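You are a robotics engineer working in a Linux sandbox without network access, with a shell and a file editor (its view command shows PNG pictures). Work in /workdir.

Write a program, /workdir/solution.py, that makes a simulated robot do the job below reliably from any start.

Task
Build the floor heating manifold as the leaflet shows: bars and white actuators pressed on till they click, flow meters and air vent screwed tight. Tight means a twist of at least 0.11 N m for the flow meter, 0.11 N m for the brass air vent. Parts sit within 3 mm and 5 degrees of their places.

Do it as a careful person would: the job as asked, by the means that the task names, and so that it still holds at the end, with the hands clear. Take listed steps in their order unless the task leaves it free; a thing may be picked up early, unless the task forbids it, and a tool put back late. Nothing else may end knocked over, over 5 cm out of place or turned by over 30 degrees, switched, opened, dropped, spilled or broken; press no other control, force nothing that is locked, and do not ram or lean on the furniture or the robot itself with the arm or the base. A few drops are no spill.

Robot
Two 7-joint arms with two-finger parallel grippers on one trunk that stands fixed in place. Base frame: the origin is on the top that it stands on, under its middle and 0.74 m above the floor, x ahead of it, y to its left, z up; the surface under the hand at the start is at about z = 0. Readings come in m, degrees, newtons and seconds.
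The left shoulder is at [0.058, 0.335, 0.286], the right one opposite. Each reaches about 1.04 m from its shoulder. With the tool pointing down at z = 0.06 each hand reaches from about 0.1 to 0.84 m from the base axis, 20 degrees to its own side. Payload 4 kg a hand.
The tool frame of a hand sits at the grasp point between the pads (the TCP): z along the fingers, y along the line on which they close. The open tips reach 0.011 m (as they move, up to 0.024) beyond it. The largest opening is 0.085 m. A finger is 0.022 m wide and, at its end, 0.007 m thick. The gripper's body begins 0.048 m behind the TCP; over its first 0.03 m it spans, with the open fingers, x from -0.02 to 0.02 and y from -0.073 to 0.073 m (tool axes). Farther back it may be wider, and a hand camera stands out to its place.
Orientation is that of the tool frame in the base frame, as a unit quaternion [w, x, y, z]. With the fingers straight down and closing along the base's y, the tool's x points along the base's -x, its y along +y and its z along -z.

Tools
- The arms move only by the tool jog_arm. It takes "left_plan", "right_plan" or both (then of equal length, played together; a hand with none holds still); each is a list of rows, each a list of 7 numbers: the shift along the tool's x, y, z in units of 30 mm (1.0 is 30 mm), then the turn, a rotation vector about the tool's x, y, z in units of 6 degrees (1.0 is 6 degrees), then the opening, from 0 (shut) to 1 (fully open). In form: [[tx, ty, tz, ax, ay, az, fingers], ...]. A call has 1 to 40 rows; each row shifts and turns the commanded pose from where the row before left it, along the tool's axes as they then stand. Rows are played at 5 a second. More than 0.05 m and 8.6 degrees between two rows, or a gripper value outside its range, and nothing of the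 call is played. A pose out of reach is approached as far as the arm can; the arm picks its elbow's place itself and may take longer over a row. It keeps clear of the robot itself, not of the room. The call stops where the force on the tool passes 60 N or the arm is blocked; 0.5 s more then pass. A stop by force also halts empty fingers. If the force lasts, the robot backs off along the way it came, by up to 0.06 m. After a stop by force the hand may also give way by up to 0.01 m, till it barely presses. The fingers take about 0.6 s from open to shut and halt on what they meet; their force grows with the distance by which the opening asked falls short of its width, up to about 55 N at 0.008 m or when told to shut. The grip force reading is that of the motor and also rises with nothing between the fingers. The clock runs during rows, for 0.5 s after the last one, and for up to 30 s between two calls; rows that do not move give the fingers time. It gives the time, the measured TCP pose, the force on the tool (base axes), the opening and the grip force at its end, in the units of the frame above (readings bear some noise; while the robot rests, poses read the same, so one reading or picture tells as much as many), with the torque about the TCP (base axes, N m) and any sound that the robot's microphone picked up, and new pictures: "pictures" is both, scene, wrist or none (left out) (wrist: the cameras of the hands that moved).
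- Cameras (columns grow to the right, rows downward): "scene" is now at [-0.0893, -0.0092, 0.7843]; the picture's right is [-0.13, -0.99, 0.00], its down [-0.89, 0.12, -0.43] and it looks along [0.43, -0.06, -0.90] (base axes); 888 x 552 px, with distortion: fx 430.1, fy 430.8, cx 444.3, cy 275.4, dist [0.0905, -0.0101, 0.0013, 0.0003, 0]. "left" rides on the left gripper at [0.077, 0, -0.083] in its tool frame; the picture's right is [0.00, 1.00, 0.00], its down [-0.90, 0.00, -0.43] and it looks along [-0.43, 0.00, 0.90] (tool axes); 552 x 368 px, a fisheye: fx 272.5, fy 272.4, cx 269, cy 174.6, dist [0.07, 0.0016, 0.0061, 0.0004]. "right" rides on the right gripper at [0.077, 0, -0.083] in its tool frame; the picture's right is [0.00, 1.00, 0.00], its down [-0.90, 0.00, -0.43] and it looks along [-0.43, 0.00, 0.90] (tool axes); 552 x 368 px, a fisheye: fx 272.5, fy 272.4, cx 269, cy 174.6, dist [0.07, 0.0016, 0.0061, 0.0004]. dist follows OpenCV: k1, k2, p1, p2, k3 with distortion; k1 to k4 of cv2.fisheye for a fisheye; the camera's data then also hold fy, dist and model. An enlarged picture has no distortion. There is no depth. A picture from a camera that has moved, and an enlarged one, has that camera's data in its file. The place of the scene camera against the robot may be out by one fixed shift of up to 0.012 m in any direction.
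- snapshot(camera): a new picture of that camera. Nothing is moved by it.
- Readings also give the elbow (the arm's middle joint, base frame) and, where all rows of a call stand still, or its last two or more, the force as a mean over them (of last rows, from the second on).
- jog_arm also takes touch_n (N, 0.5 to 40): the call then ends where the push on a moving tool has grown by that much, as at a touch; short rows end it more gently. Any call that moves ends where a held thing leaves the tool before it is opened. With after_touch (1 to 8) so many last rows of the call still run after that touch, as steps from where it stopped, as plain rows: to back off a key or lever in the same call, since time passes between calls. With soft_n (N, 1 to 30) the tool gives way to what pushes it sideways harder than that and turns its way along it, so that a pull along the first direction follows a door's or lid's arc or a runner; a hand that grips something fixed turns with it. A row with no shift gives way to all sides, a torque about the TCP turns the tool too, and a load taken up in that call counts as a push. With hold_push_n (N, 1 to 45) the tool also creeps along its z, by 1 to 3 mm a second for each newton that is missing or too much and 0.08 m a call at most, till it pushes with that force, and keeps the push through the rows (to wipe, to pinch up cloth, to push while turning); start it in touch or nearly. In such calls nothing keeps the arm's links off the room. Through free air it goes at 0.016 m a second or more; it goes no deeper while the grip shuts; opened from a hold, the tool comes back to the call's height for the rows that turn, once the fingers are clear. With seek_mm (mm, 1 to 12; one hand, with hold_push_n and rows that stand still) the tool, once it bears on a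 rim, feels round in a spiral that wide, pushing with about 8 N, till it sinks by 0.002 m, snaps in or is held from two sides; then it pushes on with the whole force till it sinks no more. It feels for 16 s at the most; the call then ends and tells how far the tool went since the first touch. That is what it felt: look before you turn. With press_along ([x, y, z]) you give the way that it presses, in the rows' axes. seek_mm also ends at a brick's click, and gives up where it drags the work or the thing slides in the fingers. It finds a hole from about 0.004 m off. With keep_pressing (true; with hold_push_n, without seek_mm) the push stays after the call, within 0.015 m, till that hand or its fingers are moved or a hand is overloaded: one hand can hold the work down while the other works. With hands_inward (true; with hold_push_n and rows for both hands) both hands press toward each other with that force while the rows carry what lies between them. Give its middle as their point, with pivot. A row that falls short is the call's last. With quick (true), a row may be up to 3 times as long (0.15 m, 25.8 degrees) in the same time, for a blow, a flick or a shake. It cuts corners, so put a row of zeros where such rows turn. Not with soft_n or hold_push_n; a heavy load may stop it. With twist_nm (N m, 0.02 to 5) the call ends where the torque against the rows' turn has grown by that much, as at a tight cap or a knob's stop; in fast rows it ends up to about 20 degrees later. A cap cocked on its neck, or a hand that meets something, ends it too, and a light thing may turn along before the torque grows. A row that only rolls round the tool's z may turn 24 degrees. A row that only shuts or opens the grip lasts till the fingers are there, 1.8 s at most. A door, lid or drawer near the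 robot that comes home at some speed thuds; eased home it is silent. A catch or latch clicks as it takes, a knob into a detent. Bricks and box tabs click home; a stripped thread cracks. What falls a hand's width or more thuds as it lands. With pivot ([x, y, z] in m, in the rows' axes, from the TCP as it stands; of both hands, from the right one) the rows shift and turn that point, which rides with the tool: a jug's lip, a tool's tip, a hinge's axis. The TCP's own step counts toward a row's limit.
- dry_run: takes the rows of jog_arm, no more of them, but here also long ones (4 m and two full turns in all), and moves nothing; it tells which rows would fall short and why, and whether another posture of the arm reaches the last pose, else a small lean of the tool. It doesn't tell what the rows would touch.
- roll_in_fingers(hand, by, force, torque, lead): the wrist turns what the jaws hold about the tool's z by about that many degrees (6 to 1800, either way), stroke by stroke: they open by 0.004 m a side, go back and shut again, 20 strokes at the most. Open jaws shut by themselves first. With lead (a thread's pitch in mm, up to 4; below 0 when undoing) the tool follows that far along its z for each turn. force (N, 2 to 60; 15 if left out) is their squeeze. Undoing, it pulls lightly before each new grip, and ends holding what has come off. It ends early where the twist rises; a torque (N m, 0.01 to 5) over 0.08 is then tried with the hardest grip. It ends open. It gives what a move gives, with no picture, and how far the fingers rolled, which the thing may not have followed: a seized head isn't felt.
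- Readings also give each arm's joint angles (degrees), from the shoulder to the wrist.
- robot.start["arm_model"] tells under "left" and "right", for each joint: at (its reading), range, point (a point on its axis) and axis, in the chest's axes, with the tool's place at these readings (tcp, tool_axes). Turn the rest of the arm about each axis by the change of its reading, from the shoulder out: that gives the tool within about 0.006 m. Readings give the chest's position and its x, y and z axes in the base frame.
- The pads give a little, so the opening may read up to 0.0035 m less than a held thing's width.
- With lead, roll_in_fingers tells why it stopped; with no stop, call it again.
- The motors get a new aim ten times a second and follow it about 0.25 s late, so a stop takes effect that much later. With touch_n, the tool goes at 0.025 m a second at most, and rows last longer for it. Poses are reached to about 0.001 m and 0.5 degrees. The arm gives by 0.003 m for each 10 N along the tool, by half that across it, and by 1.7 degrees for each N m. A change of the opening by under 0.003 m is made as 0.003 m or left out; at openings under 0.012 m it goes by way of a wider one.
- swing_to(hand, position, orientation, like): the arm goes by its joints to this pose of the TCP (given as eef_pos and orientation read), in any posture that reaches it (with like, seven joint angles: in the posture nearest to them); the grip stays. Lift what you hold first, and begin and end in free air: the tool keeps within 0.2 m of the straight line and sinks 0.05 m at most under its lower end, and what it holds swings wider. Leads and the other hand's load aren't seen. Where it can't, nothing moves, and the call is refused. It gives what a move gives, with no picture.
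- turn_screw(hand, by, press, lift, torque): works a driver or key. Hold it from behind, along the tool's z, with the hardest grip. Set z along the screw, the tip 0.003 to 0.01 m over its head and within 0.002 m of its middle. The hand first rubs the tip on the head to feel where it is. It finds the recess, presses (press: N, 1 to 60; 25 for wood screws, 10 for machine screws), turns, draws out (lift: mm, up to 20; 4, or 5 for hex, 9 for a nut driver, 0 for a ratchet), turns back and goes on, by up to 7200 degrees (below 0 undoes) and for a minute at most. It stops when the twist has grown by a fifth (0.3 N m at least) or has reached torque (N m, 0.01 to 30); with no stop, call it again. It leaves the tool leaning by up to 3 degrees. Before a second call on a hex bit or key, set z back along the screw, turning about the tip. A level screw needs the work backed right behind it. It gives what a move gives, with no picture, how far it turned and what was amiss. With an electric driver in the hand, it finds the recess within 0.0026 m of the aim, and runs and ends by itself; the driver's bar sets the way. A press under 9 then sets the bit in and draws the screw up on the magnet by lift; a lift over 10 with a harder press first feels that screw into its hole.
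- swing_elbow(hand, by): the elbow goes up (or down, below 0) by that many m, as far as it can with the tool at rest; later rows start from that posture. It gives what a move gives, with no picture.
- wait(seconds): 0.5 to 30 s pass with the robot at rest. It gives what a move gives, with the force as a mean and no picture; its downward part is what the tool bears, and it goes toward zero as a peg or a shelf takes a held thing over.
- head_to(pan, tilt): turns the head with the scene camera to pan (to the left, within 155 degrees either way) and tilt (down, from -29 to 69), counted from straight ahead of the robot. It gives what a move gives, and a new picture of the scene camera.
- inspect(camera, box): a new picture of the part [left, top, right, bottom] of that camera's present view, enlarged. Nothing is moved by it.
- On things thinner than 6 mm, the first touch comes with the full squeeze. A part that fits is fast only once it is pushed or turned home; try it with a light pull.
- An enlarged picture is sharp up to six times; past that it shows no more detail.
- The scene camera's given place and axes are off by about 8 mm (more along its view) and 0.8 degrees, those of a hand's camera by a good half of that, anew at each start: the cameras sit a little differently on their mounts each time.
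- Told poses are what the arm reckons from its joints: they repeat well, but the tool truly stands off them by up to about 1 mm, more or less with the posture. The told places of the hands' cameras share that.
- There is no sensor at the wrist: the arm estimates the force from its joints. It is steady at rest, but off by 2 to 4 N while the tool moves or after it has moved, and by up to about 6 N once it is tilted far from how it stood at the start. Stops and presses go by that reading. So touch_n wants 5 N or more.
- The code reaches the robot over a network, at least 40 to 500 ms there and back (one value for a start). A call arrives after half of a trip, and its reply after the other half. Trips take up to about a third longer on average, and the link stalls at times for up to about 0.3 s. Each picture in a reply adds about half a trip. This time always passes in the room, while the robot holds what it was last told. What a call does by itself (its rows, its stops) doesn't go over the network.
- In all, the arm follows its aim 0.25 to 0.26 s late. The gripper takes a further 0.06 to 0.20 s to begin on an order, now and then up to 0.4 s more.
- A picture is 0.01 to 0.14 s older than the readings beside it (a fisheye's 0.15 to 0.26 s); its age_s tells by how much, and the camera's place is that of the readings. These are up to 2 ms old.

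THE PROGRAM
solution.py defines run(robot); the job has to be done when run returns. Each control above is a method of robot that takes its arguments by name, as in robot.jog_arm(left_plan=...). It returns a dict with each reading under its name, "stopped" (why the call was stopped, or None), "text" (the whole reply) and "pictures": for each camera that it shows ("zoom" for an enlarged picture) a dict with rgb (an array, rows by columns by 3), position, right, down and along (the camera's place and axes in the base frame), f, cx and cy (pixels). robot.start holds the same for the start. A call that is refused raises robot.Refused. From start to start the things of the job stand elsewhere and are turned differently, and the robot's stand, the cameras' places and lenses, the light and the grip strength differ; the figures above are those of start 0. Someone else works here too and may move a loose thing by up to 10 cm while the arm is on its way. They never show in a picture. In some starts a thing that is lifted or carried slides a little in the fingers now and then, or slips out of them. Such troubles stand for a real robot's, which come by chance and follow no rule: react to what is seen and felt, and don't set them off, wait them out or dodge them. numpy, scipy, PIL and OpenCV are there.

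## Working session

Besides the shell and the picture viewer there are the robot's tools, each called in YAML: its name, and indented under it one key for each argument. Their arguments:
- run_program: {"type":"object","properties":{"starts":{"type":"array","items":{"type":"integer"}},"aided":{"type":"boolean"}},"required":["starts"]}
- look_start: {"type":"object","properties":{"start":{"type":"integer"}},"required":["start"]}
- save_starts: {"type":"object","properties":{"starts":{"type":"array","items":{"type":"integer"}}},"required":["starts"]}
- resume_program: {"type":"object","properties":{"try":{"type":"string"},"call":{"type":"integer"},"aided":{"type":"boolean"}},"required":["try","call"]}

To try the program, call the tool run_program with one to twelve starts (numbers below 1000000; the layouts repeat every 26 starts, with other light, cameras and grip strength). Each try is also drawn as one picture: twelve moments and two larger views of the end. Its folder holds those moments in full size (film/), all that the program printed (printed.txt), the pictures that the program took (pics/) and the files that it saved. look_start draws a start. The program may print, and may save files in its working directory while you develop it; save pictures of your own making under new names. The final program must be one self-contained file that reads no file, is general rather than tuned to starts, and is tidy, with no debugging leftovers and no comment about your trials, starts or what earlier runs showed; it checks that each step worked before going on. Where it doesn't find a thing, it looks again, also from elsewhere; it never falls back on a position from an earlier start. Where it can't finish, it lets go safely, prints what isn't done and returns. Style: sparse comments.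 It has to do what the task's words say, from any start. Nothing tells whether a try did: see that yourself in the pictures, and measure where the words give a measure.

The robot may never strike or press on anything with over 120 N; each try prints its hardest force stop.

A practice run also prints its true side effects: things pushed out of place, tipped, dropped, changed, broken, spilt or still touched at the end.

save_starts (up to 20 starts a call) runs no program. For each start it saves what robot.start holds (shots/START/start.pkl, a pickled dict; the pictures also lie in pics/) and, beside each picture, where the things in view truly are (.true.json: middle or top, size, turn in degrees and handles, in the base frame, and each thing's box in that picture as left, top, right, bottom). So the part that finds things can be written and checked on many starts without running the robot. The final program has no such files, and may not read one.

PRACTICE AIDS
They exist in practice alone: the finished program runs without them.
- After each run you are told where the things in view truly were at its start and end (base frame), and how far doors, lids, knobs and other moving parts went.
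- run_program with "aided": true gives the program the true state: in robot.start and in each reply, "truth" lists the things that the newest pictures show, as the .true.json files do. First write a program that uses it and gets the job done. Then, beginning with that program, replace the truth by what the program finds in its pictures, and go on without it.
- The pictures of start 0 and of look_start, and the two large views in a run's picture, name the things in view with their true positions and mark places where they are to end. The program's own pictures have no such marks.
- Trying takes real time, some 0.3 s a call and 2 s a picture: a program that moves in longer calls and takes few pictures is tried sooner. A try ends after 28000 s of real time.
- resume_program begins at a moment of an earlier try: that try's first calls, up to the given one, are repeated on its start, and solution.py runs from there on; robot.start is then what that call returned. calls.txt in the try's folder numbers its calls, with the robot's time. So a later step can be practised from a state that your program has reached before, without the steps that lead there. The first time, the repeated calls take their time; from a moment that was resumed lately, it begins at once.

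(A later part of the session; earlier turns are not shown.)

run_program:
  starts: [0,1,2,3,4,5,7,8]
  aided: true

```text
start 0: the program ran to its end; ended at 1496 s after 552 calls; force stops 0; side effects: none; picture: runs/016_start0/film.png
truly, at the start (base frame, m): red manifold bar middle [0.415, 0.292, 0.018], turned -116.0 degrees; blue manifold bar middle [0.319, -0.288, 0.018], turned -175.0 degrees; flow meter middle [0.168, -0.018, 0.012], turned -105.0 degrees; valve actuator middle [0.321, -0.432, 0.02], turned 5.0 degrees; flow meter middle [0.123, 0.219, 0.012], turned -42.0 degrees; valve actuator middle [0.495, -0.43, 0.02], turned -100.0 degrees; flow meter middle [0.224, 0.349, 0.012], turned -121.0 degrees; valve actuator middle [0.421, -0.175, 0.02], turned 80.0 degrees; brass air vent middle [0.245, 0.156, 0.015], turned 167.0 degrees; manifold leaflet middle [0.576, -0.112, 0.133], turned -86.0 degrees
truly, at the end (base frame, m): red manifold bar middle [0.342, -0.071, 0.052], turned -90.0 degrees; blue manifold bar middle [0.248, -0.071, 0.052], turned -90.0 degrees; flow meter middle [0.342, -0.025, 0.095], turned -130.0 degrees; valve actuator middle [0.248, -0.025, 0.092], turned 72.0 degrees; flow meter middle [0.342, -0.125, 0.095], turned -56.0 degrees; valve actuator middle [0.248, -0.125, 0.092], turned 60.0 degrees; flow meter middle [0.342, -0.075, 0.095], turned -176.0 degrees; valve actuator middle [0.248, -0.075, 0.092], turned 120.0 degrees; brass air vent middle [0.342, -0.177, 0.094], turned 49.0 degrees
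.00 n 1
  [507] 1422s cpu 0.0 travel right [ 455.  -474.1  153.9] z [ 1.5  1.4 -9.8] q [-30.  24.  -2. 110. -16.  44.  84.] cost 0.18 n 637
  [508] 1422s cpu 0.4 observe 
        actuator 0.80 close [ 494.5 -430.3   20. ] err [-0.5 -0.3  0. ] tilt 90.0/90
  [510] 1427s cpu 0.0 travel right [ 491.9 -444.1  139.8] z [ -0.   0. -10.] q [-15.  30.  -0. 101.   0.  50.  95.] cost 0.99 n 646
  [514] 1430s cpu 0.3 approach actuator err [-0.2 -0.1  0. ] tilt 90.0/90 F [-1.5  0.4 -1.4]
  [516] 1434s cpu 1.7 grip right w 39.6 p [-12.   -0.   10.1] axis [57.3  0.   0. ]
  [519] 1436s cpu 0.3 check_held right w 39.6 p [-12.9  -0.2  12.3] axis [57.3 -0.2 -0.9] score 0.64 err [-1.2 -0.8 -0.3] tilt 89.0/90
  [525] 1450s cpu 0.2 travel right [340.  168.9 139.3] z [ 0.   5.  -8.7] q [ 52.  33.   1. 104. -46.  26.  78.] cost 2.02 n 2
  [526] 1450s cpu 0.4 check_held right w 39.6 p [-12.8  -0.2  12.3] axis [57.3 -0.1 -1.2] score 0.73 err [-0.2  0.2 -0.4] tilt 59.1/60
  [528] 1455s cpu 0.0 travel left [339.8 254.2 176.2] z [-0.  -8.6 -5.1] q [-32.  34.   4. 127. -50.  72. -15.] cost 1.30 n 48
  [531] 1456s cpu 0.7 check_held right w 39.6 p [-12.4   0.   11.5] axis [57.3  0.3 -0.5] score 0.69 err [ 0.2 -0.5 -0.3] tilt 59.7/60
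  [538] 1470s cpu 0.1 travel right [ 299.1 -497.5  420. ] z [  0.  -0. -10.] q [-32.  -3.   3.  89.   0.  94.  35.] cost 0.00 n 1
  [538] 1470s cpu 5.0 hand_over left w 40.0 p [-0.  -0.  51.1] axis [  0.    0.  -57.3] at [340.  209.  149.4]
  [542] 1479s cpu 0.2 travel left [ 247.9 -125.2  217.2] z [  0.  -0. -10.] q [68. 29.  1. 85. -0. 66. 53.] cost 0.41 n 81
  [543] 1479s cpu 0.3 check_held left w 40.0 p [-0.7  0.4 51.1] axis [  1.   -0.3 -57.3] score 0.64 err [-0.2  0.1  0.1] tilt 1.0/1
  [545] 1481s cpu 0.4 check_held left w 40.0 p [-0.7  0.4 50.9] axis [  1.4  -0.3 -57.3] score 0.69 err [-0.6  0.2  0.9] tilt 0.7/1
  [545] 1481s cpu 0.4 refit_board [-0.   0.8  0.3]
      [547] jog_arm stopped in row 6 (left hand): the force on the tool changed by as much as was asked; the commanded pose now lies on the row's line, as far along as the tool got
  [547] 1485s cpu 1.4 set_on left over seat [ 0.2 -0.7  2.2] F [-1.4 -1.1  0.3] q [66. 35. -1. 94. -1. 49. 54.]
      [548] jog_arm heard: snap
  [548] 1488s cpu 0.0 press z 66.7
  [548] 1488s cpu 9.5 build ======== actuator DONE rolled 0
  [552] 1496s cpu 0.1 travel left [300.4 343.9 419.4] z [  0.  -0. -10.] q [ -2. -10.   2.  95.   0.  95.   3.] cost 0.00 n 1
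The manifold is built.
calls 552 cpu 166 wall 1652

start 1: the program ran to its end; ended at 1352 s after 504 calls; force stops 0; side effects: none; picture: runs/016_start1/film.png
truly, at the start (base frame, m): red manifold bar middle [0.387, 0.395, 0.018], turned -25.0 degrees; blue manifold bar middle [0.325, -0.51, 0.018], turned -82.0 degrees; flow meter middle [0.139, 0.105, 0.012], turned 36.0 degrees; valve actuator middle [0.543, -0.331, 0.02], turned -56.0 degrees; flow meter middle [0.41, 0.016, 0.012], turned 78.0 degrees; valve actuator middle [0.083, -0.163, 0.02], turned 170.0 degrees; flow meter middle [0.274, 0.157, 0.012], turned -89.0 degrees; valve actuator middle [0.135, -0.428, 0.02], turned -89.0 degrees; brass air vent middle [0.326, 0.254, 0.015], turned 162.0 degrees; manifold leaflet middle [0.589, -0.007, 0.133], turned -87.0 degrees
truly, at the end (base frame, m): red manifold bar middle [0.342, -0.071, 0.052], turned -90.0 degrees; blue manifold bar middle [0.248, -0.071, 0.052], turned -90.0 degrees; flow meter middle [0.342, -0.075, 0.095], turned 36.0 degrees; valve actuator middle [0.248, -0.025, 0.092], turned 179.0 degrees; flow meter middle [0.342, -0.125, 0.095], turned 19.0 degrees; valve actuator middle [0.248, -0.125, 0.092], turned 119.0 degrees; flow meter middle [0.342, -0.025, 0.095], turned 32.0 degrees; valve actuator middle [0.248, -0.075, 0.092], turned 119.0 degrees; brass air vent middle [0.342, -0.177, 0.094], turned -42.0 degrees
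  [459] 1268s cpu 0.3 observe 
        actuator 0.87 close [  84.1 -163.2   20. ] err [ 1.1 -0.2  0. ] tilt 90.0/90
  [461] 1278s cpu 0.1 travel right [ 299.8 -501.5  420. ] z [ -0.   0. -10.] q [-25.  -3.  10.  88.   0.  94.  35.] cost 0.00 n 1
  [464] 1285s cpu 0.1 travel left [  69.7 -161.2  140.2] z [ -0.   0. -10.] q [ 74.  37. -23.  91.  16.  56.  88.] cost 0.93 n 203
  [468] 1288s cpu 0.3 approach actuator err [ 0.8 -0.2  0. ] tilt 90.0/90 F [ 0.9 -0.1  0.1]
  [470] 1292s cpu 2.5 grip left w 39.4 p [12.  -0.  10.1] axis [-57.3   0.    0. ]
  [473] 1294s cpu 0.3 check_held left w 39.4 p [11.9 -0.1 10.2] axis [-57.3   0.5  -0.3] score 0.41 err [ 0.  -0.   0.3] tilt 89.9/90
  [479] 1312s cpu 0.2 travel left [340.5 216.7 139.5] z [-0.  -8.6 -5. ] q [-29.  40.  -0. 131. -57.  64.  -8.] cost 1.91 n 2
  [480] 1312s cpu 0.3 check_held left w 39.4 p [11.5 -0.2 10.4] axis [-57.3   0.6  -0.1] score 0.40 err [-0.6 -0.6  0.8] tilt 30.1/30
  [483] 1319s cpu 0.1 travel right [340.9 160.8 214.6] z [-0.   5.  -8.7] q [ 49.  26.  -1. 100. -33.  36.  64.] cost 0.73 n 90
  [486] 1320s cpu 0.6 check_held left w 39.4 p [12.1  0.3 10.1] axis [-57.3   0.7  -0.2] score 0.31 err [0.  0.2 0.8] tilt 30.0/30
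  [492] 1331s cpu 0.0 travel left [300.3 338.9 420.3] z [  0.   -0.1 -10. ] q [ -3. -10.  -0.  94.  -0.  95.   3.] cost 0.00 n 1
  [492] 1331s cpu 4.9 hand_over right w 40.1 p [ 0.   0.  51.1] axis [ -0.   -0.  -57.3] at [340.8 188.1 167.3]
  [493] 1334s cpu 0.1 travel right [ 248.1 -124.5  216.6] z [  0.  -0. -10.] q [ 48.   3.   0. 122.   0.  55.  72.] cost 0.46 n 65
  [494] 1334s cpu 0.3 check_held right w 40.1 p [ 0.   0.1 51. ] axis [  0.2   0.1 -57.3] score 0.67 err [ 1.2 -0.4 -0.4] tilt 0.3/0
  [496] 1336s cpu 0.4 check_held right w 40.1 p [ 0.2  0.1 50.8] axis [  0.2   0.1 -57.3] score 0.60 err [ 0.2 -0.6  0.8] tilt 0.1/0
  [496] 1336s cpu 0.3 refit_board [-0.4 -1.2 -0.2]
      [498] jog_arm stopped in row 6 (right hand): the force on the tool changed by as much as was asked; the commanded pose now lies on the row's line, as far along as the tool got
  [498] 1339s cpu 1.2 set_on right over seat [0.5 0.2 1.9] F [1.6 0.5 0.4] q [ 46.  15.  -1. 132.  -0.  33.  73.]
      [499] jog_arm heard: snap
  [499] 1342s cpu 0.0 press z 65.9
  [499] 1342s cpu 10.0 build ======== actuator DONE rolled 0
  [504] 1352s cpu 0.1 travel right [ 299.5 -502.   420.3] z [ -0.   0. -10.] q [-31.  -3.   5.  88.   0.  94.  36.] cost 0.00 n 1
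The manifold is built.
calls 504 cpu 123 wall 1442

start 2: the program ran to its end; ended at 1263 s after 453 calls; force stops 0; side effects: none; picture: runs/016_start2/film.png
truly, at the start (base frame, m): red manifold bar middle [0.385, 0.169, 0.018], turned -171.0 degrees; blue manifold bar middle [0.442, -0.503, 0.018], turned 55.0 degrees; flow meter middle [0.303, 0.374, 0.012], turned -8.0 degrees; valve actuator middle [0.443, -0.173, 0.02], turned -32.0 degrees; flow meter middle [0.105, 0.203, 0.012], turned -134.0 degrees; valve actuator middle [0.313, -0.34, 0.02], turned 87.0 degrees; flow meter middle [0.203, 0.096, 0.012], turned -21.0 degrees; valve actuator middle [0.234, -0.433, 0.02], turned -104.0 degrees; brass air vent middle [0.115, 0.116, 0.015], turned 7.0 degrees; manifold leaflet middle [0.587, -0.088, 0.133], turned -90.0 degrees
truly, at the end (base frame, m): red manifold bar middle [0.342, -0.071, 0.052], turned -90.0 degrees; blue manifold bar middle [0.248, -0.071, 0.052], turned -90.0 degrees; flow meter middle [0.342, -0.025, 0.095], turned -90.0 degrees; valve actuator middle [0.248, -0.125, 0.092], turned 21.0 degrees; flow meter middle [0.342, -0.125, 0.095], turned 42.0 degrees; valve actuator middle [0.248, -0.025, 0.092], turned -138.0 degrees; flow meter middle [0.342, -0.075, 0.095], turned 34.0 degrees; valve actuator middle [0.248, -0.075, 0.092], turned 47.0 degrees; brass air vent middle [0.342, -0.177, 0.094], turned -8.0 degrees
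   0. -10.] q [ 22.  27.  -1. 104.   0.  48.  34.] cost 0.86 n 235
  [418] 1192s cpu 0.3 approach actuator err [0.3 0.5 0. ] tilt 90.0/90 F [-0.1 -1.3 -0.6]
  [420] 1196s cpu 2.9 grip right w 39.7 p [12.  -0.  13.1] axis [-57.3  -0.    0. ]
  [423] 1199s cpu 0.4 check_held right w 39.7 p [11.8 -0.7  9.8] axis [-56.9   0.2   6.4] score 0.58 err [-0.1  1.6  1.5] tilt 96.5/90
  [425] 1212s cpu 0.1 travel right [339.9 142.6 139.8] z [ 3.2  6.8 -6.7] q [ 72.  33.  23. 130.  31. -35. 153.] cost 2.35 n 2
  [426] 1212s cpu 0.4 check_held right w 39.7 p [11.8 -0.4  9.8] axis [-56.9   0.6   6.5] score 0.47 err [ 0.1 -1.4  0.8] tilt 48.2/42
  [428] 1216s cpu 0.0 travel left [372.7 213.4 194.5] z [-3.1 -6.8 -6.7] q [-12.  32.   2. 109. -38.  77. -30.] cost 1.17 n 70
  [431] 1217s cpu 0.7 check_held right w 39.7 p [11.2 -0.1 10.5] axis [-56.9   0.8   6.4] score 0.47 err [ 0.3 -0.4  0.9] tilt 48.0/42
  [438] 1233s cpu 0.1 travel right [ 299.1 -531.1  420. ] z [  0.  -0. -10.] q [-11.  -1.  28.  87.   0.  94.  40.] cost 0.00 n 1
  [438] 1233s cpu 5.7 hand_over left w 39.7 p [-0.   0.  51.1] axis [  0.   -0.  -57.3] at [355.6 176.8 158.4]
  [440] 1238s cpu 0.1 travel left [ 247.6 -123.8  217.1] z [  0.  -0. -10.] q [66. 29. -1. 85.  1. 66. -8.] cost 0.35 n 81
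  [441] 1238s cpu 0.3 check_held left w 39.7 p [ 2.7 -0.2 50.5] axis [ -4.6   0.2 -57.1] score 0.66 err [ 0.1 -0.2  0.5] tilt 4.8/6
  [443] 1240s cpu 0.3 check_held left w 39.7 p [ 2.8 -0.4 50.5] axis [ -4.8   0.2 -57.1] score 0.67 err [0.3 0.3 0.4] tilt 0.3/2
  [443] 1240s cpu 0.4 refit_board [ 1.4 -1.3  1. ]
  [445] 1242s cpu 0.4 check_held left w 39.7 p [ 2.9 -0.4 50.5] axis [ -4.9   0.2 -57.1] score 0.67 err [0.9 0.7 0.6] tilt 0.4/1
  [445] 1242s cpu 0.4 refit_board [ 1.2 -1.2  0.1]
      [447] jog_arm stopped in row 4 (left hand): the force on the tool changed by as much as was asked; the commanded pose now lies on the row's line, as far along as the tool got
      [448] jog_arm stopped in row 10 (left hand): it sank and bears again, or is held from two sides; the commanded pose is now the measured one
  [448] 1253s cpu 2.1 set_on left over seat [-0.5 -0.1  1.9] F [-1.4 -0.4  0.3] q [64. 39. -3. 88.  0. 57. -6.]
      [449] jog_arm heard: snap
  [449] 1255s cpu 0.0 press z 66.2
  [449] 1255s cpu 12.4 build ======== actuator DONE rolled 0
  [453] 1262s cpu 0.1 travel left [299.9 309.5 419.4] z [ -0.  -0. -10.] q [ 10. -10.   4.  95.   0.  95.  -5.] cost 0.00 n 1
The manifold is built.
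calls 453 cpu 115 wall 1354

start 3: the program ran to its end; ended at 1498 s after 494 calls; force stops 0; side effects: mf actuator2 is still touched; picture: runs/016_start3/film.png
truly, at the start (base frame, m): red manifold bar middle [0.261, 0.029, 0.018], turned 10.0 degrees; blue manifold bar middle [0.317, -0.595, 0.018], turned -159.0 degrees; flow meter middle [0.438, -0.102, 0.012], turned -86.0 degrees; valve actuator middle [0.171, -0.104, 0.02], turned 107.0 degrees; flow meter middle [0.333, 0.155, 0.012], turned -15.0 degrees; valve actuator middle [0.242, -0.35, 0.02], turned -19.0 degrees; flow meter middle [0.463, 0.133, 0.012], turned -88.0 degrees; valve actuator middle [0.157, -0.397, 0.02], turned -17.0 degrees; brass air vent middle [0.246, 0.122, 0.015], turned -72.0 degrees; manifold leaflet middle [0.583, -0.222, 0.133], turned -89.0 degrees
truly, at the end (base frame, m): red manifold bar middle [0.342, -0.171, 0.052], turned -90.0 degrees; blue manifold bar middle [0.248, -0.171, 0.052], turned -90.0 degrees; flow meter middle [0.342, -0.225, 0.095], turned -58.0 degrees; valve actuator middle [0.248, -0.175, 0.092], turned 79.0 degrees; flow meter middle [0.342, -0.125, 0.095], turned -58.0 degrees; valve actuator middle [0.247, -0.125, 0.093], turned 80.0 degrees; flow meter middle [0.342, -0.175, 0.095], turned 142.0 degrees; valve actuator middle [0.192, -0.408, 0.119], turned 9.0 degrees; brass air vent middle [0.342, -0.277, 0.094], turned -60.0 degrees; manifold leaflet middle [0.583, -0.222, 0.133], turned -89.0 degrees
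right w 39.7 p [ 6.  -0.1  7.8] axis [-34.6  -0.2  45.7] score 0.90 err [ -4.2   2.3 -10.3] tilt 112.5/89
  [490] travel FAILED no way was found for the right hand
  [490] put_down FAILED no way was found for the right hand
  [490] build FAILED no way was found for the right hand
actuator: no way was found for the right hand
  [491] 1472s cpu 0.4 check_held right w 39.7 p [ 6.1 -0.1  7.7] axis [-34.5  -0.2  45.7] score 0.90 err [ -4.1   2.2 -10.3] tilt 112.5/89
  [491] travel FAILED no way was found for the right hand
  [491] put_down FAILED no way was found for the right hand
  [491] build FAILED no way was found for the right hand
actuator: no way was found for the right hand
  [492] 1472s cpu 0.3 check_held right w 39.7 p [6.  0.1 7.8] axis [-35.8  -0.1  44.8] score 0.85 err [-4.5  2.1 -9.7] tilt 111.0/89
  [492] travel FAILED no way was found for the right hand
  [492] put_down FAILED no way was found for the right hand
  [492] build FAILED no way was found for the right hand
actuator: no way was found for the right hand
  [493] 1472s cpu 0.3 check_held right w 39.7 p [ 6.3 -0.1  7.6] axis [-35.8  -0.1  44.7] score 0.84 err [-4.1  2.2 -9.6] tilt 110.9/89
  [493] travel FAILED no way was found for the right hand
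  [493] put_down FAILED no way was found for the right hand
  [493] build FAILED no way was found for the right hand
actuator: no way was found for the right hand
  [494] 1472s cpu 0.3 check_held right w 39.7 p [ 6.2 -0.2  7.7] axis [-35.8  -0.1  44.7] score 0.84 err [-4.3  2.3 -9.7] tilt 110.9/89
  [494] travel FAILED no way was found for the right hand
  [494] put_down FAILED no way was found for the right hand
  [494] build FAILED no way was found for the right hand
actuator: no way was found for the right hand
  [494] travel FAILED no way was found for the right hand
  [494] put_down FAILED no way was found for the right hand
clearing the hands: no way was found for the right hand
  [494] travel FAILED no way was found for the right hand
  [494] put_down FAILED no way was found for the right hand
clearing the hands: no way was found for the right hand
  [494] travel FAILED no way was found for the right hand
  [494] put_down FAILED no way was found for the right hand
clearing the hands: no way was found for the right hand
  [494] travel FAILED no way was found for the right hand
  [494] put_down FAILED no way was found for the right hand
clearing the hands: no way was found for the right hand
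Not fitted: actuator
calls 494 cpu 148 wall 1585

start 4: the program ran to its end; ended at 1443 s after 534 calls; force stops 0; side effects: none; picture: runs/016_start4/film.png
truly, at the start (base frame, m): red manifold bar middle [0.367, 0.498, 0.018], turned 21.0 degrees; blue manifold bar middle [0.408, -0.294, 0.018], turned -166.0 degrees; flow meter middle [0.462, 0.343, 0.012], turned 138.0 degrees; valve actuator middle [0.296, -0.191, 0.02], turned 171.0 degrees; flow meter middle [0.338, 0.335, 0.012], turned 19.0 degrees; valve actuator middle [0.17, 0.012, 0.02], turned -112.0 degrees; flow meter middle [0.162, 0.313, 0.012], turned -120.0 degrees; valve actuator middle [0.21, -0.324, 0.02], turned -137.0 degrees; brass air vent middle [0.141, 0.131, 0.015], turned 82.0 degrees; manifold leaflet middle [0.596, 0.037, 0.133], turned -96.0 degrees
truly, at the end (base frame, m): red manifold bar middle [0.342, 0.029, 0.052], turned -90.0 degrees; blue manifold bar middle [0.248, 0.029, 0.052], turned -90.0 degrees; flow meter middle [0.342, 0.075, 0.095], turned 123.0 degrees; valve actuator middle [0.248, 0.025, 0.092], turned -59.0 degrees; flow meter middle [0.342, 0.025, 0.095], turned 119.0 degrees; valve actuator middle [0.248, 0.075, 0.092], turned -23.0 degrees; flow meter middle [0.342, -0.025, 0.095], turned -121.0 degrees; valve actuator middle [0.248, -0.025, 0.092], turned 90.0 degrees; brass air vent middle [0.342, -0.077, 0.094], turned -68.0 degrees

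  [488] 1342s cpu 0.0 travel right [ 251.9 -369.5  153.7] z [-1.5  1.4 -9.8] q [-17.   8.   4. 134.  -7.  50. 160.] cost 0.61 n 457
  [489] 1342s cpu 0.2 observe 
        actuator 0.85 close [ 209.1 -324.2   20. ] err [-0.9 -0.2  0. ] tilt 90.0/90
  [491] 1363s cpu 0.0 travel right [ 229.9 -304.4  128.9] z [-3.6 -3.4 -8.7] q [-12.  33. -50. 128.  29.  66. 163.] cost 5.88 n 59
  [495] 1365s cpu 0.3 approach actuator err [ 0.3 -0.1  0. ] tilt 90.0/90 F [2.  0.6 2.3]
  [497] 1370s cpu 16.8 grip right w 39.6 p [10.4 -0.  16.1] axis [-49.6  -0.  -28.6]
  [500] 1372s cpu 0.3 check_held right w 39.6 p [ 9.9 -0.6 16.5] axis [-49.9   0.5 -28.2] score 0.54 err [ 0.8  0.6 -0.1] tilt 90.5/90
  [507] 1395s cpu 0.2 travel right [339.9 231.1 140. ] z [-0.   5.  -8.6] q [  56.   38.    1.   94.  -39.   28. -114.] cost 4.39 n 1
  [508] 1395s cpu 0.3 check_held right w 39.6 p [ 9.8 -0.5 16.5] axis [-49.9   1.1 -28.1] score 0.41 err [0.1 1.1 0.2] tilt 30.4/30
  [511] 1402s cpu 0.0 travel left [339.1 286.9 216.8] z [ 0.1 -5.1 -8.6] q [-17.  10.   6. 124. -33.  63. -47.] cost 3.63 n 25
  [514] 1403s cpu 0.7 check_held right w 39.6 p [10.3 -0.6 16. ] axis [-50.   1. -28.] score 0.42 err [-0.4  0.4  0.4] tilt 30.5/30
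  [521] 1420s cpu 0.1 travel right [ 300.6 -389.1  420.7] z [ -0.   0. -10.] q [-10.  -9.   3.  94.   0.  96.  13.] cost 0.00 n 1
  [521] 1420s cpu 3.2 hand_over left w 40.0 p [-0.  -0.  57.1] axis [  0.    0.  -57.3] at [339.  259.1 169.8]
  [523] 1426s cpu 0.1 travel left [249.4 -26.2 223.3] z [  0.   0. -10.] q [ 60.  18.  -3. 101.   1.  61.  27.] cost 0.39 n 71
  [524] 1426s cpu 0.3 check_held left w 40.0 p [ 0.3  0.2 57.4] axis [  0.    0.3 -57.3] score 0.71 err [ 0.1  0.5 -0.1] tilt 0.5/1
  [526] 1428s cpu 0.4 check_held left w 40.0 p [ 0.4  0.1 57.5] axis [ -0.3   0.5 -57.3] score 0.66 err [-0.9  0.1  0.6] tilt 0.2/1
  [526] 1428s cpu 0.3 refit_board [-0.2  0.9  1. ]
      [528] jog_arm stopped in row 5 (left hand): the force on the tool changed by as much as was asked; the commanded pose now lies on the row's line, as far along as the tool got
  [528] 1431s cpu 1.3 set_on left over seat [-0.3 -0.4  0.9] F [1.2 1.1 1.2] q [ 60.  26.  -2. 110.   1.  44.  28.]
      [529] jog_arm heard: snap
  [529] 1434s cpu 0.0 press z 66.5
  [529] 1434s cpu 22.5 build ======== actuator DONE rolled 0
  [534] 1443s cpu 0.1 travel left [298.9 451.4 420. ] z [  0.   0. -10.] q [-22.  -6.   5.  92.   1.  94.  26.] cost 0.00 n 1
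The manifold is built.
calls 534 cpu 145 wall 1542

start 5: the program ran to its end; ended at 1397 s after 487 calls; force stops 0; side effects: none; picture: runs/016_start5/film.png
truly, at the start (base frame, m): red manifold bar middle [0.34, 0.151, 0.018], turned -1.0 degrees; blue manifold bar middle [0.168, -0.529, 0.018], turned -15.0 degrees; flow meter middle [0.249, -0.056, 0.012], turned -15.0 degrees; valve actuator middle [0.253, -0.403, 0.02], turned -160.0 degrees; flow meter middle [0.041, 0.231, 0.012], turned 79.0 degrees; valve actuator middle [0.367, -0.524, 0.02], turned 157.0 degrees; flow meter middle [0.405, -0.006, 0.012], turned 158.0 degrees; valve actuator middle [0.017, -0.68, 0.02], turned -157.0 degrees; brass air vent middle [0.162, 0.002, 0.015], turned 48.0 degrees; manifold leaflet middle [0.518, -0.265, 0.133], turned -88.0 degrees
truly, at the end (base frame, m): red manifold bar middle [0.292, -0.221, 0.052], turned -90.0 degrees; blue manifold bar middle [0.198, -0.221, 0.052], turned -90.0 degrees; flow meter middle [0.292, -0.225, 0.095], turned -17.0 degrees; valve actuator middle [0.198, -0.225, 0.092], turned 77.0 degrees; flow meter middle [0.292, -0.275, 0.095], turned -65.0 degrees; valve actuator middle [0.198, -0.275, 0.092], turned 119.0 degrees; flow meter middle [0.292, -0.175, 0.095], turned -86.0 degrees; valve actuator middle [0.198, -0.175, 0.092], turned -5.0 degrees; brass air vent middle [0.292, -0.327, 0.094], turned -46.0 degrees
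] 1313s cpu 0.0 travel right [ 326.6 -565.2  154.1] z [ 1.5  1.5 -9.8] q [-54.  19.  -2. 117. -16.  47. 108.] cost 0.19 n 642
  [447] 1313s cpu 0.2 observe 
        actuator 0.83 close [ 367.1 -524.7   20. ] err [ 0.1 -0.7  0. ] tilt 90.0/90
  [449] 1320s cpu 0.0 travel right [ 354.1 -519.6  140. ] z [ -0.   0. -10.] q [-59.  24. -34. 118.  19.  44. 170.] cost 1.03 n 465
  [453] 1323s cpu 0.2 approach actuator err [ 0.1 -0.5  0. ] tilt 90.0/90 F [ 1.4 -0.8  0. ]
  [455] 1328s cpu 1.8 grip right w 39.6 p [12.  -0.  10.1] axis [-57.3   0.    0. ]
  [458] 1330s cpu 0.3 check_held right w 39.6 p [11.6 -0.1 10. ] axis [-57.3   0.4  -0. ] score 0.49 err [1.1 0.1 0.2] tilt 90.4/91
  [461] 1349s cpu 0.1 travel right [340.   41.2 139.9] z [ 0.   7.1 -7.1] q [ 26.  30.  -3. 130. -96.  37. -30.] cost 1.89 n 2
  [462] 1349s cpu 0.3 check_held right w 39.6 p [11.3  0.  10.1] axis [-57.3   0.6   0.5] score 0.43 err [-0.1  0.9  1. ] tilt 45.4/45
  [464] 1355s cpu 0.0 travel left [339.3 115.7 198.7] z [ 0.  -7.1 -7. ] q [  2.  17.   4. 134. -64.  54. -37.] cost 1.22 n 96
  [467] 1356s cpu 0.6 check_held right w 39.6 p [11.4 -0.2 10. ] axis [-57.3  -0.    0.8] score 0.42 err [0.3 0.9 0.1] tilt 45.7/45
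  [474] 1372s cpu 0.1 travel right [ 299.9 -685.9  419.6] z [  0.1   0.  -10. ] q [-56.  16.   2.  67.  -1.  97.  56.] cost 0.00 n 1
  [474] 1372s cpu 4.8 hand_over left w 40.0 p [ 0.   0.  51.1] axis [ -0.   -0.  -57.3] at [340.5  76.8 161.1]
  [476] 1378s cpu 0.1 travel left [ 197.9 -275.5  217.1] z [  0.   0. -10.] q [ 77.  48.   0.  50.   0.  82. -17.] cost 0.36 n 51
  [477] 1378s cpu 0.3 check_held left w 40.0 p [-0.4  0.4 52.2] axis [  0.9  -0.  -57.3] score 0.58 err [-0.3 -0.6  0.9] tilt 1.0/0
  [479] 1380s cpu 0.3 check_held left w 40.0 p [-0.3  0.3 52. ] axis [  1.1  -0.2 -57.3] score 0.65 err [-0.  -0.1  1.2] tilt 0.7/2
  [479] 1380s cpu 0.3 refit_board [-0.1  0.5  0.3]
      [481] jog_arm stopped in row 5 (left hand): the force on the tool changed by as much as was asked; the commanded pose now lies on the row's line, as far along as the tool got
  [481] 1384s cpu 1.2 set_on left over seat [ 0.1 -0.3  2.2] F [ 0.1 -1.4  2.9] q [ 77.  51.   0.  62.   1.  67. -18.]
      [482] jog_arm heard: snap
  [482] 1387s cpu 0.0 press z 66.1
  [482] 1387s cpu 9.0 build ======== actuator DONE rolled 0
  [487] 1397s cpu 0.1 travel left [299.3 300.1 419.7] z [  0.    0.1 -10. ] q [  7. -10.   0.  95.   0.  95.  -7.] cost 0.00 n 1
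The manifold is built.
calls 487 cpu 120 wall 1496

start 7: the program ran to its end; ended at 1617 s after 484 calls; force stops 0; side effects: none; picture: runs/016_start7/film.png
truly, at the start (base frame, m): red manifold bar middle [0.439, 0.212, 0.018], turned -82.0 degrees; blue manifold bar middle [0.411, -0.618, 0.018], turned -145.0 degrees; flow meter middle [0.249, 0.126, 0.012], turned -134.0 degrees; valve actuator middle [0.328, -0.429, 0.02], turned 40.0 degrees; flow meter middle [0.207, 0.03, 0.012], turned 57.0 degrees; valve actuator middle [0.171, -0.3, 0.02], turned 126.0 degrees; flow meter middle [0.351, 0.129, 0.012], turned 75.0 degrees; valve actuator middle [0.161, -0.55, 0.02], turned -25.0 degrees; brass air vent middle [0.104, 0.079, 0.015], turned 20.0 degrees; manifold leaflet middle [0.577, -0.154, 0.133], turned -91.0 degrees
truly, at the end (base frame, m): red manifold bar middle [0.342, -0.171, 0.052], turned -90.0 degrees; blue manifold bar middle [0.248, -0.171, 0.052], turned -90.0 degrees; flow meter middle [0.342, -0.175, 0.095], turned -59.0 degrees; valve actuator middle [0.248, -0.125, 0.092], turned 72.0 degrees; flow meter middle [0.342, -0.225, 0.095], turned -60.0 degrees; valve actuator middle [0.248, -0.175, 0.092], turned 103.0 degrees; flow meter middle [0.342, -0.125, 0.095], turned -138.0 degrees; valve actuator middle [0.248, -0.225, 0.092], turned 73.0 degrees; brass air vent middle [0.342, -0.277, 0.094], turned -59.0 degrees
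[444] 1523s cpu 0.0 travel right [ 119.  -592.   153.6] z [ 1.5  1.5 -9.8] q [-87.  14.   1. 125. -12.  50. 141.] cost 0.39 n 510
  [445] 1523s cpu 0.3 observe 
        actuator 0.78 close [ 160.4 -550.1   20. ] err [-0.6 -0.1  0. ] tilt 90.0/90
  [448] 1533s cpu 0.0 travel right [ 165.3 -573.1  140.8] z [ 0.8  1.9 -9.8] q [-68.  16.  10. 126. -13.  49.  62.] cost 1.62 n 403
  [452] 1537s cpu 0.3 approach actuator err [ 0.1 -0.4  0. ] tilt 90.0/90 F [-0.2  1.1 -0.2]
  [454] 1543s cpu 1.6 grip right w 39.3 p [12.  -0.  13.1] axis [-57.3  -0.    0. ]
  [457] 1546s cpu 0.3 check_held right w 39.3 p [11.7 -0.  13.3] axis [-57.3   0.    0.3] score 0.42 err [-0.7  0.8  0.8] tilt 90.2/90
  [459] 1560s cpu 0.1 travel right [340.2 107.5 139.8] z [-0.   7.1 -7. ] q [  36.   32.   -3.  123. -100.   34.  -35.] cost 1.85 n 2
  [460] 1560s cpu 0.3 check_held right w 39.3 p [11.7 -0.  13.4] axis [-57.3   0.2   0.4] score 0.49 err [-0.9  1.2  0.5] tilt 45.0/45
  [462] 1567s cpu 0.0 travel left [340.2 183.6 196.2] z [-0.  -7.1 -7.1] q [-11.  18.   4. 132. -54.  60. -34.] cost 1.11 n 72
  [465] 1568s cpu 0.6 check_held right w 39.3 p [11.4 -0.1 13.8] axis [-57.3  -0.4   0.5] score 0.52 err [-0.4  1.6  0.7] tilt 45.1/45
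  [472] 1588s cpu 0.1 travel right [ 299.6 -613.   420.1] z [  0.1   0.  -10. ] q [-46.   8.   6.  78.  -1.  95.  51.] cost 0.00 n 1
  [472] 1588s cpu 4.7 hand_over left w 39.3 p [ 0.  -0.  51.1] axis [ -0.    0.  -57.3] at [341.4 144.6 158.2]
  [474] 1596s cpu 0.1 travel left [ 247.8 -225.3  216.9] z [  0.   0. -10.] q [71. 42. -2. 62.  1. 77. 48.] cost 0.34 n 92
  [475] 1596s cpu 0.3 check_held left w 39.3 p [ 0.9 -0.3 51.4] axis [  0.1   0.  -57.3] score 0.60 err [ 0.6 -0.2  0.5] tilt 0.3/1
  [477] 1598s cpu 0.4 check_held left w 39.3 p [ 0.7 -0.3 51.4] axis [  0.6   0.1 -57.3] score 0.68 err [ 1.1 -0.3  0.7] tilt 0.4/1
  [477] 1598s cpu 0.4 refit_board [0.6 0.5 0.1]
      [479] jog_arm stopped in row 6 (left hand): the force on the tool changed by as much as was asked; the commanded pose now lies on the row's line, as far along as the tool got
  [479] 1604s cpu 1.4 set_on left over seat [-0.1 -0.2  2.6] F [-0.3  3.2  1.1] q [69. 47. -3. 71.  2. 63. 48.]
      [480] jog_arm heard: snap
  [480] 1607s cpu 0.0 press z 65.8
  [480] 1607s cpu 9.9 build ======== actuator DONE rolled 0
  [484] 1617s cpu 0.1 travel left [300.3 300.  420.5] z [  0.    0.1 -10. ] q [ 10. -10.   2.  94.   1.  95.  -8.] cost 0.00 n 1
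The manifold is built.
calls 484 cpu 119 wall 1684

start 8: the program ran to its end; ended at 1638 s after 565 calls; force stops 0; side effects: none; picture: runs/016_start8/film.png
truly, at the start (base frame, m): red manifold bar middle [0.44, 0.106, 0.018], turned 4.0 degrees; blue manifold bar middle [0.457, -0.453, 0.018], turned 6.0 degrees; flow meter middle [0.279, 0.175, 0.012], turned -84.0 degrees; valve actuator middle [0.172, -0.366, 0.02], turned 125.0 degrees; flow meter middle [0.082, 0.096, 0.012], turned 102.0 degrees; valve actuator middle [0.231, -0.644, 0.02], turned -139.0 degrees; flow meter middle [0.236, 0.056, 0.012], turned -159.0 degrees; valve actuator middle [0.177, -0.285, 0.02], turned -85.0 degrees; brass air vent middle [0.144, -0.014, 0.015], turned 28.0 degrees; manifold leaflet middle [0.537, -0.17, 0.133], turned -87.0 degrees
truly, at the end (base frame, m): red manifold bar middle [0.342, -0.171, 0.052], turned -90.0 degrees; blue manifold bar middle [0.248, -0.171, 0.052], turned -90.0 degrees; flow meter middle [0.342, -0.125, 0.095], turned -22.0 degrees; valve actuator middle [0.248, -0.125, 0.092], turned 127.0 degrees; flow meter middle [0.342, -0.225, 0.095], turned 19.0 degrees; valve actuator middle [0.248, -0.225, 0.092], turned -73.0 degrees; flow meter middle [0.342, -0.175, 0.095], turned -43.0 degrees; valve actuator middle [0.248, -0.175, 0.092], turned 114.0 degrees; brass air vent middle [0.342, -0.277, 0.094], turned -154.0 degrees
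 
  [519] 1542s cpu 0.0 travel right [ 359.6 -657.4  153.7] z [ 2.   0.  -9.8] q [-53.  24.   1. 108. -15.  42.  66.] cost 0.36 n 587
  [520] 1542s cpu 0.3 observe 
        actuator 0.81 close [ 418.  -658.4   20. ] err [-0.  -0.4  0. ] tilt 90.0/90
  [523] 1552s cpu 0.0 travel right [ 411.5 -646.   139.7] z [  0.  -0. -10.] q [-57.  34. -22.  95.  16.  54. 148.] cost 1.09 n 610
  [527] 1555s cpu 0.3 approach actuator err [ 0.2 -0.6  0. ] tilt 90.0/90 F [0.7 0.1 0. ]
  [529] 1560s cpu 1.8 grip right w 39.2 p [12.  -0.  10.1] axis [-57.3   0.    0. ]
  [532] 1563s cpu 0.3 check_held right w 39.2 p [11.4  0.1 10.6] axis [-57.3   0.   -0. ] score 0.58 err [ 0.1 -0.9 -0.3] tilt 90.0/90
  [540] 1590s cpu 0.3 travel right [340.   98.9 139.9] z [-0.   7.  -7.1] q [ 35.  32.  -2. 124. -99.  34. -36.] cost 1.94 n 2
  [541] 1590s cpu 0.3 check_held right w 39.2 p [11.3  0.1 10.6] axis [-57.3   0.2   0.2] score 0.47 err [-0.2 -0.1  0.6] tilt 45.4/45
  [543] 1596s cpu 0.0 travel left [338.9 172.9 197.8] z [ 0.1 -7.1 -7. ] q [ -8.  17.   6. 133. -56.  60. -34.] cost 1.59 n 86
  [546] 1597s cpu 0.8 check_held right w 39.2 p [10.9  0.1 11.1] axis [-57.3   0.4   0.6] score 0.49 err [-0.4  0.8  0.7] tilt 45.7/45
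  [553] 1614s cpu 0.1 travel right [ 300.1 -621.3  420.4] z [  0.   0. -10.] q [-50.   9.   1.  76.  -0.  95.  51.] cost 0.00 n 1
  [553] 1614s cpu 5.6 hand_over left w 39.6 p [-0.  -0.  51.1] axis [  0.    0.  -57.3] at [339.6 134.8 159.8]
  [555] 1620s cpu 0.1 travel left [ 247.7 -225.1  216.5] z [ -0.  -0. -10.] q [ 70.  42.  -2.  62.   1.  76. -12.] cost 0.43 n 92
  [556] 1620s cpu 0.3 check_held left w 39.6 p [ 0.5  0.  51.1] axis [  0.8   0.2 -57.3] score 0.63 err [-0.   0.1  0.4] tilt 0.7/1
  [558] 1622s cpu 0.3 check_held left w 39.6 p [ 0.4  0.  51. ] axis [  0.9   0.3 -57.3] score 0.67 err [-0.3 -0.2  0.9] tilt 0.5/1
  [558] 1622s cpu 0.3 refit_board [0.1 0.2 0.3]
      [560] jog_arm stopped in row 6 (left hand): the force on the tool changed by as much as was asked; the commanded pose now lies on the row's line, as far along as the tool got
  [560] 1627s cpu 1.2 set_on left over seat [-0.2 -0.2  1.9] F [0.4 1.7 1.3] q [ 70.  46.  -2.  72.   2.  61. -12.]
      [561] jog_arm heard: snap
  [561] 1630s cpu 0.0 press z 65.1
  [561] 1630s cpu 10.6 build ======== actuator DONE rolled 0
  [565] 1638s cpu 0.1 travel left [300.2 301.  419.4] z [  0.  -0. -10.] q [  8. -10.   1.  95.   0.  95.  -7.] cost 0.00 n 1
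The manifold is built.
calls 565 cpu 175 wall 1764
```

```bash
cd /workdir; for s in 0 1 2 3 4 5 7 8; do echo "== $s"; grep -v "^  \|^ *$" runs/016_start$s/printed.txt | uniq -c | cut -c1-150 | head -8; grep -h "DONE rolled [1-9]" runs/016_start$s/printed.txt | awk '{printf "%s ", $NF}'; echo; grep -h "heard" runs/016_start$s/printed.txt | grep -v "heard: snap$" | cut -c1-150; done
```

```text
== 0
      3 flow meter: the flow meter has slid in the fingers
      1 air vent: no way was found for the left hand
      1 The manifold is built.
      1 calls 552 cpu 166 wall 1652
1092.0 1119.0 1103.0 1120.0 
== 1
      1 air vent: no way was found for the left hand
      1 The manifold is built.
      1 calls 504 cpu 123 wall 1442
1101.0 1100.0 1116.0 1081.0 
== 2
      1 The manifold is built.
      1 calls 453 cpu 115 wall 1354
1097.0 1100.0 1116.0 1142.0 
== 3
      1 flow meter: the flow meter slipped out of the fingers
      8 actuator: no way was found for the right hand
      4 clearing the hands: no way was found for the right hand
      1 Not fitted: actuator
      1 calls 494 cpu 148 wall 1585
1103.0 1102.0 1119.0 1135.0 
      [225] swing_to heard: thud stopped (left hand): the held thing left the tool; the commanded pose is now the measured one
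      [424] jog_arm heard: pop
== 4
      1 flow meter: the flow meter has slid in the fingers
      1 flow meter: the flow meter does not come tight
      1 The manifold is built.
      1 calls 534 cpu 145 wall 1542
1106.0 1116.0 1112.0 1113.0 
== 5
      1 flow meter: no way was found for the left hand
      1 actuator: the actuator is not where it was
      1 The manifold is built.
      1 calls 487 cpu 120 wall 1496
1109.0 1082.0 1093.0 1092.0 
== 7
      1 The manifold is built.
      1 calls 484 cpu 119 wall 1684
1082.0 1103.0 1119.0 1119.0 
== 8
      1 flow meter: the flow meter slipped out of the fingers
      1 air vent: the air vent slipped out of the fingers
      1 air vent: no way was found for the left hand
      1 actuator: the actuator slipped out of the fingers
      1 The manifold is built.
      1 calls 565 cpu 175 wall 1764
1082.0 1120.0 1106.0 1136.0 
      [323] swing_to heard: thud stopped (left hand): the held thing left the tool; the commanded pose is now the measured one
      [515] swing_to heard: thud stopped (right hand): the held thing left the tool; the commanded pose is now the measured one
```

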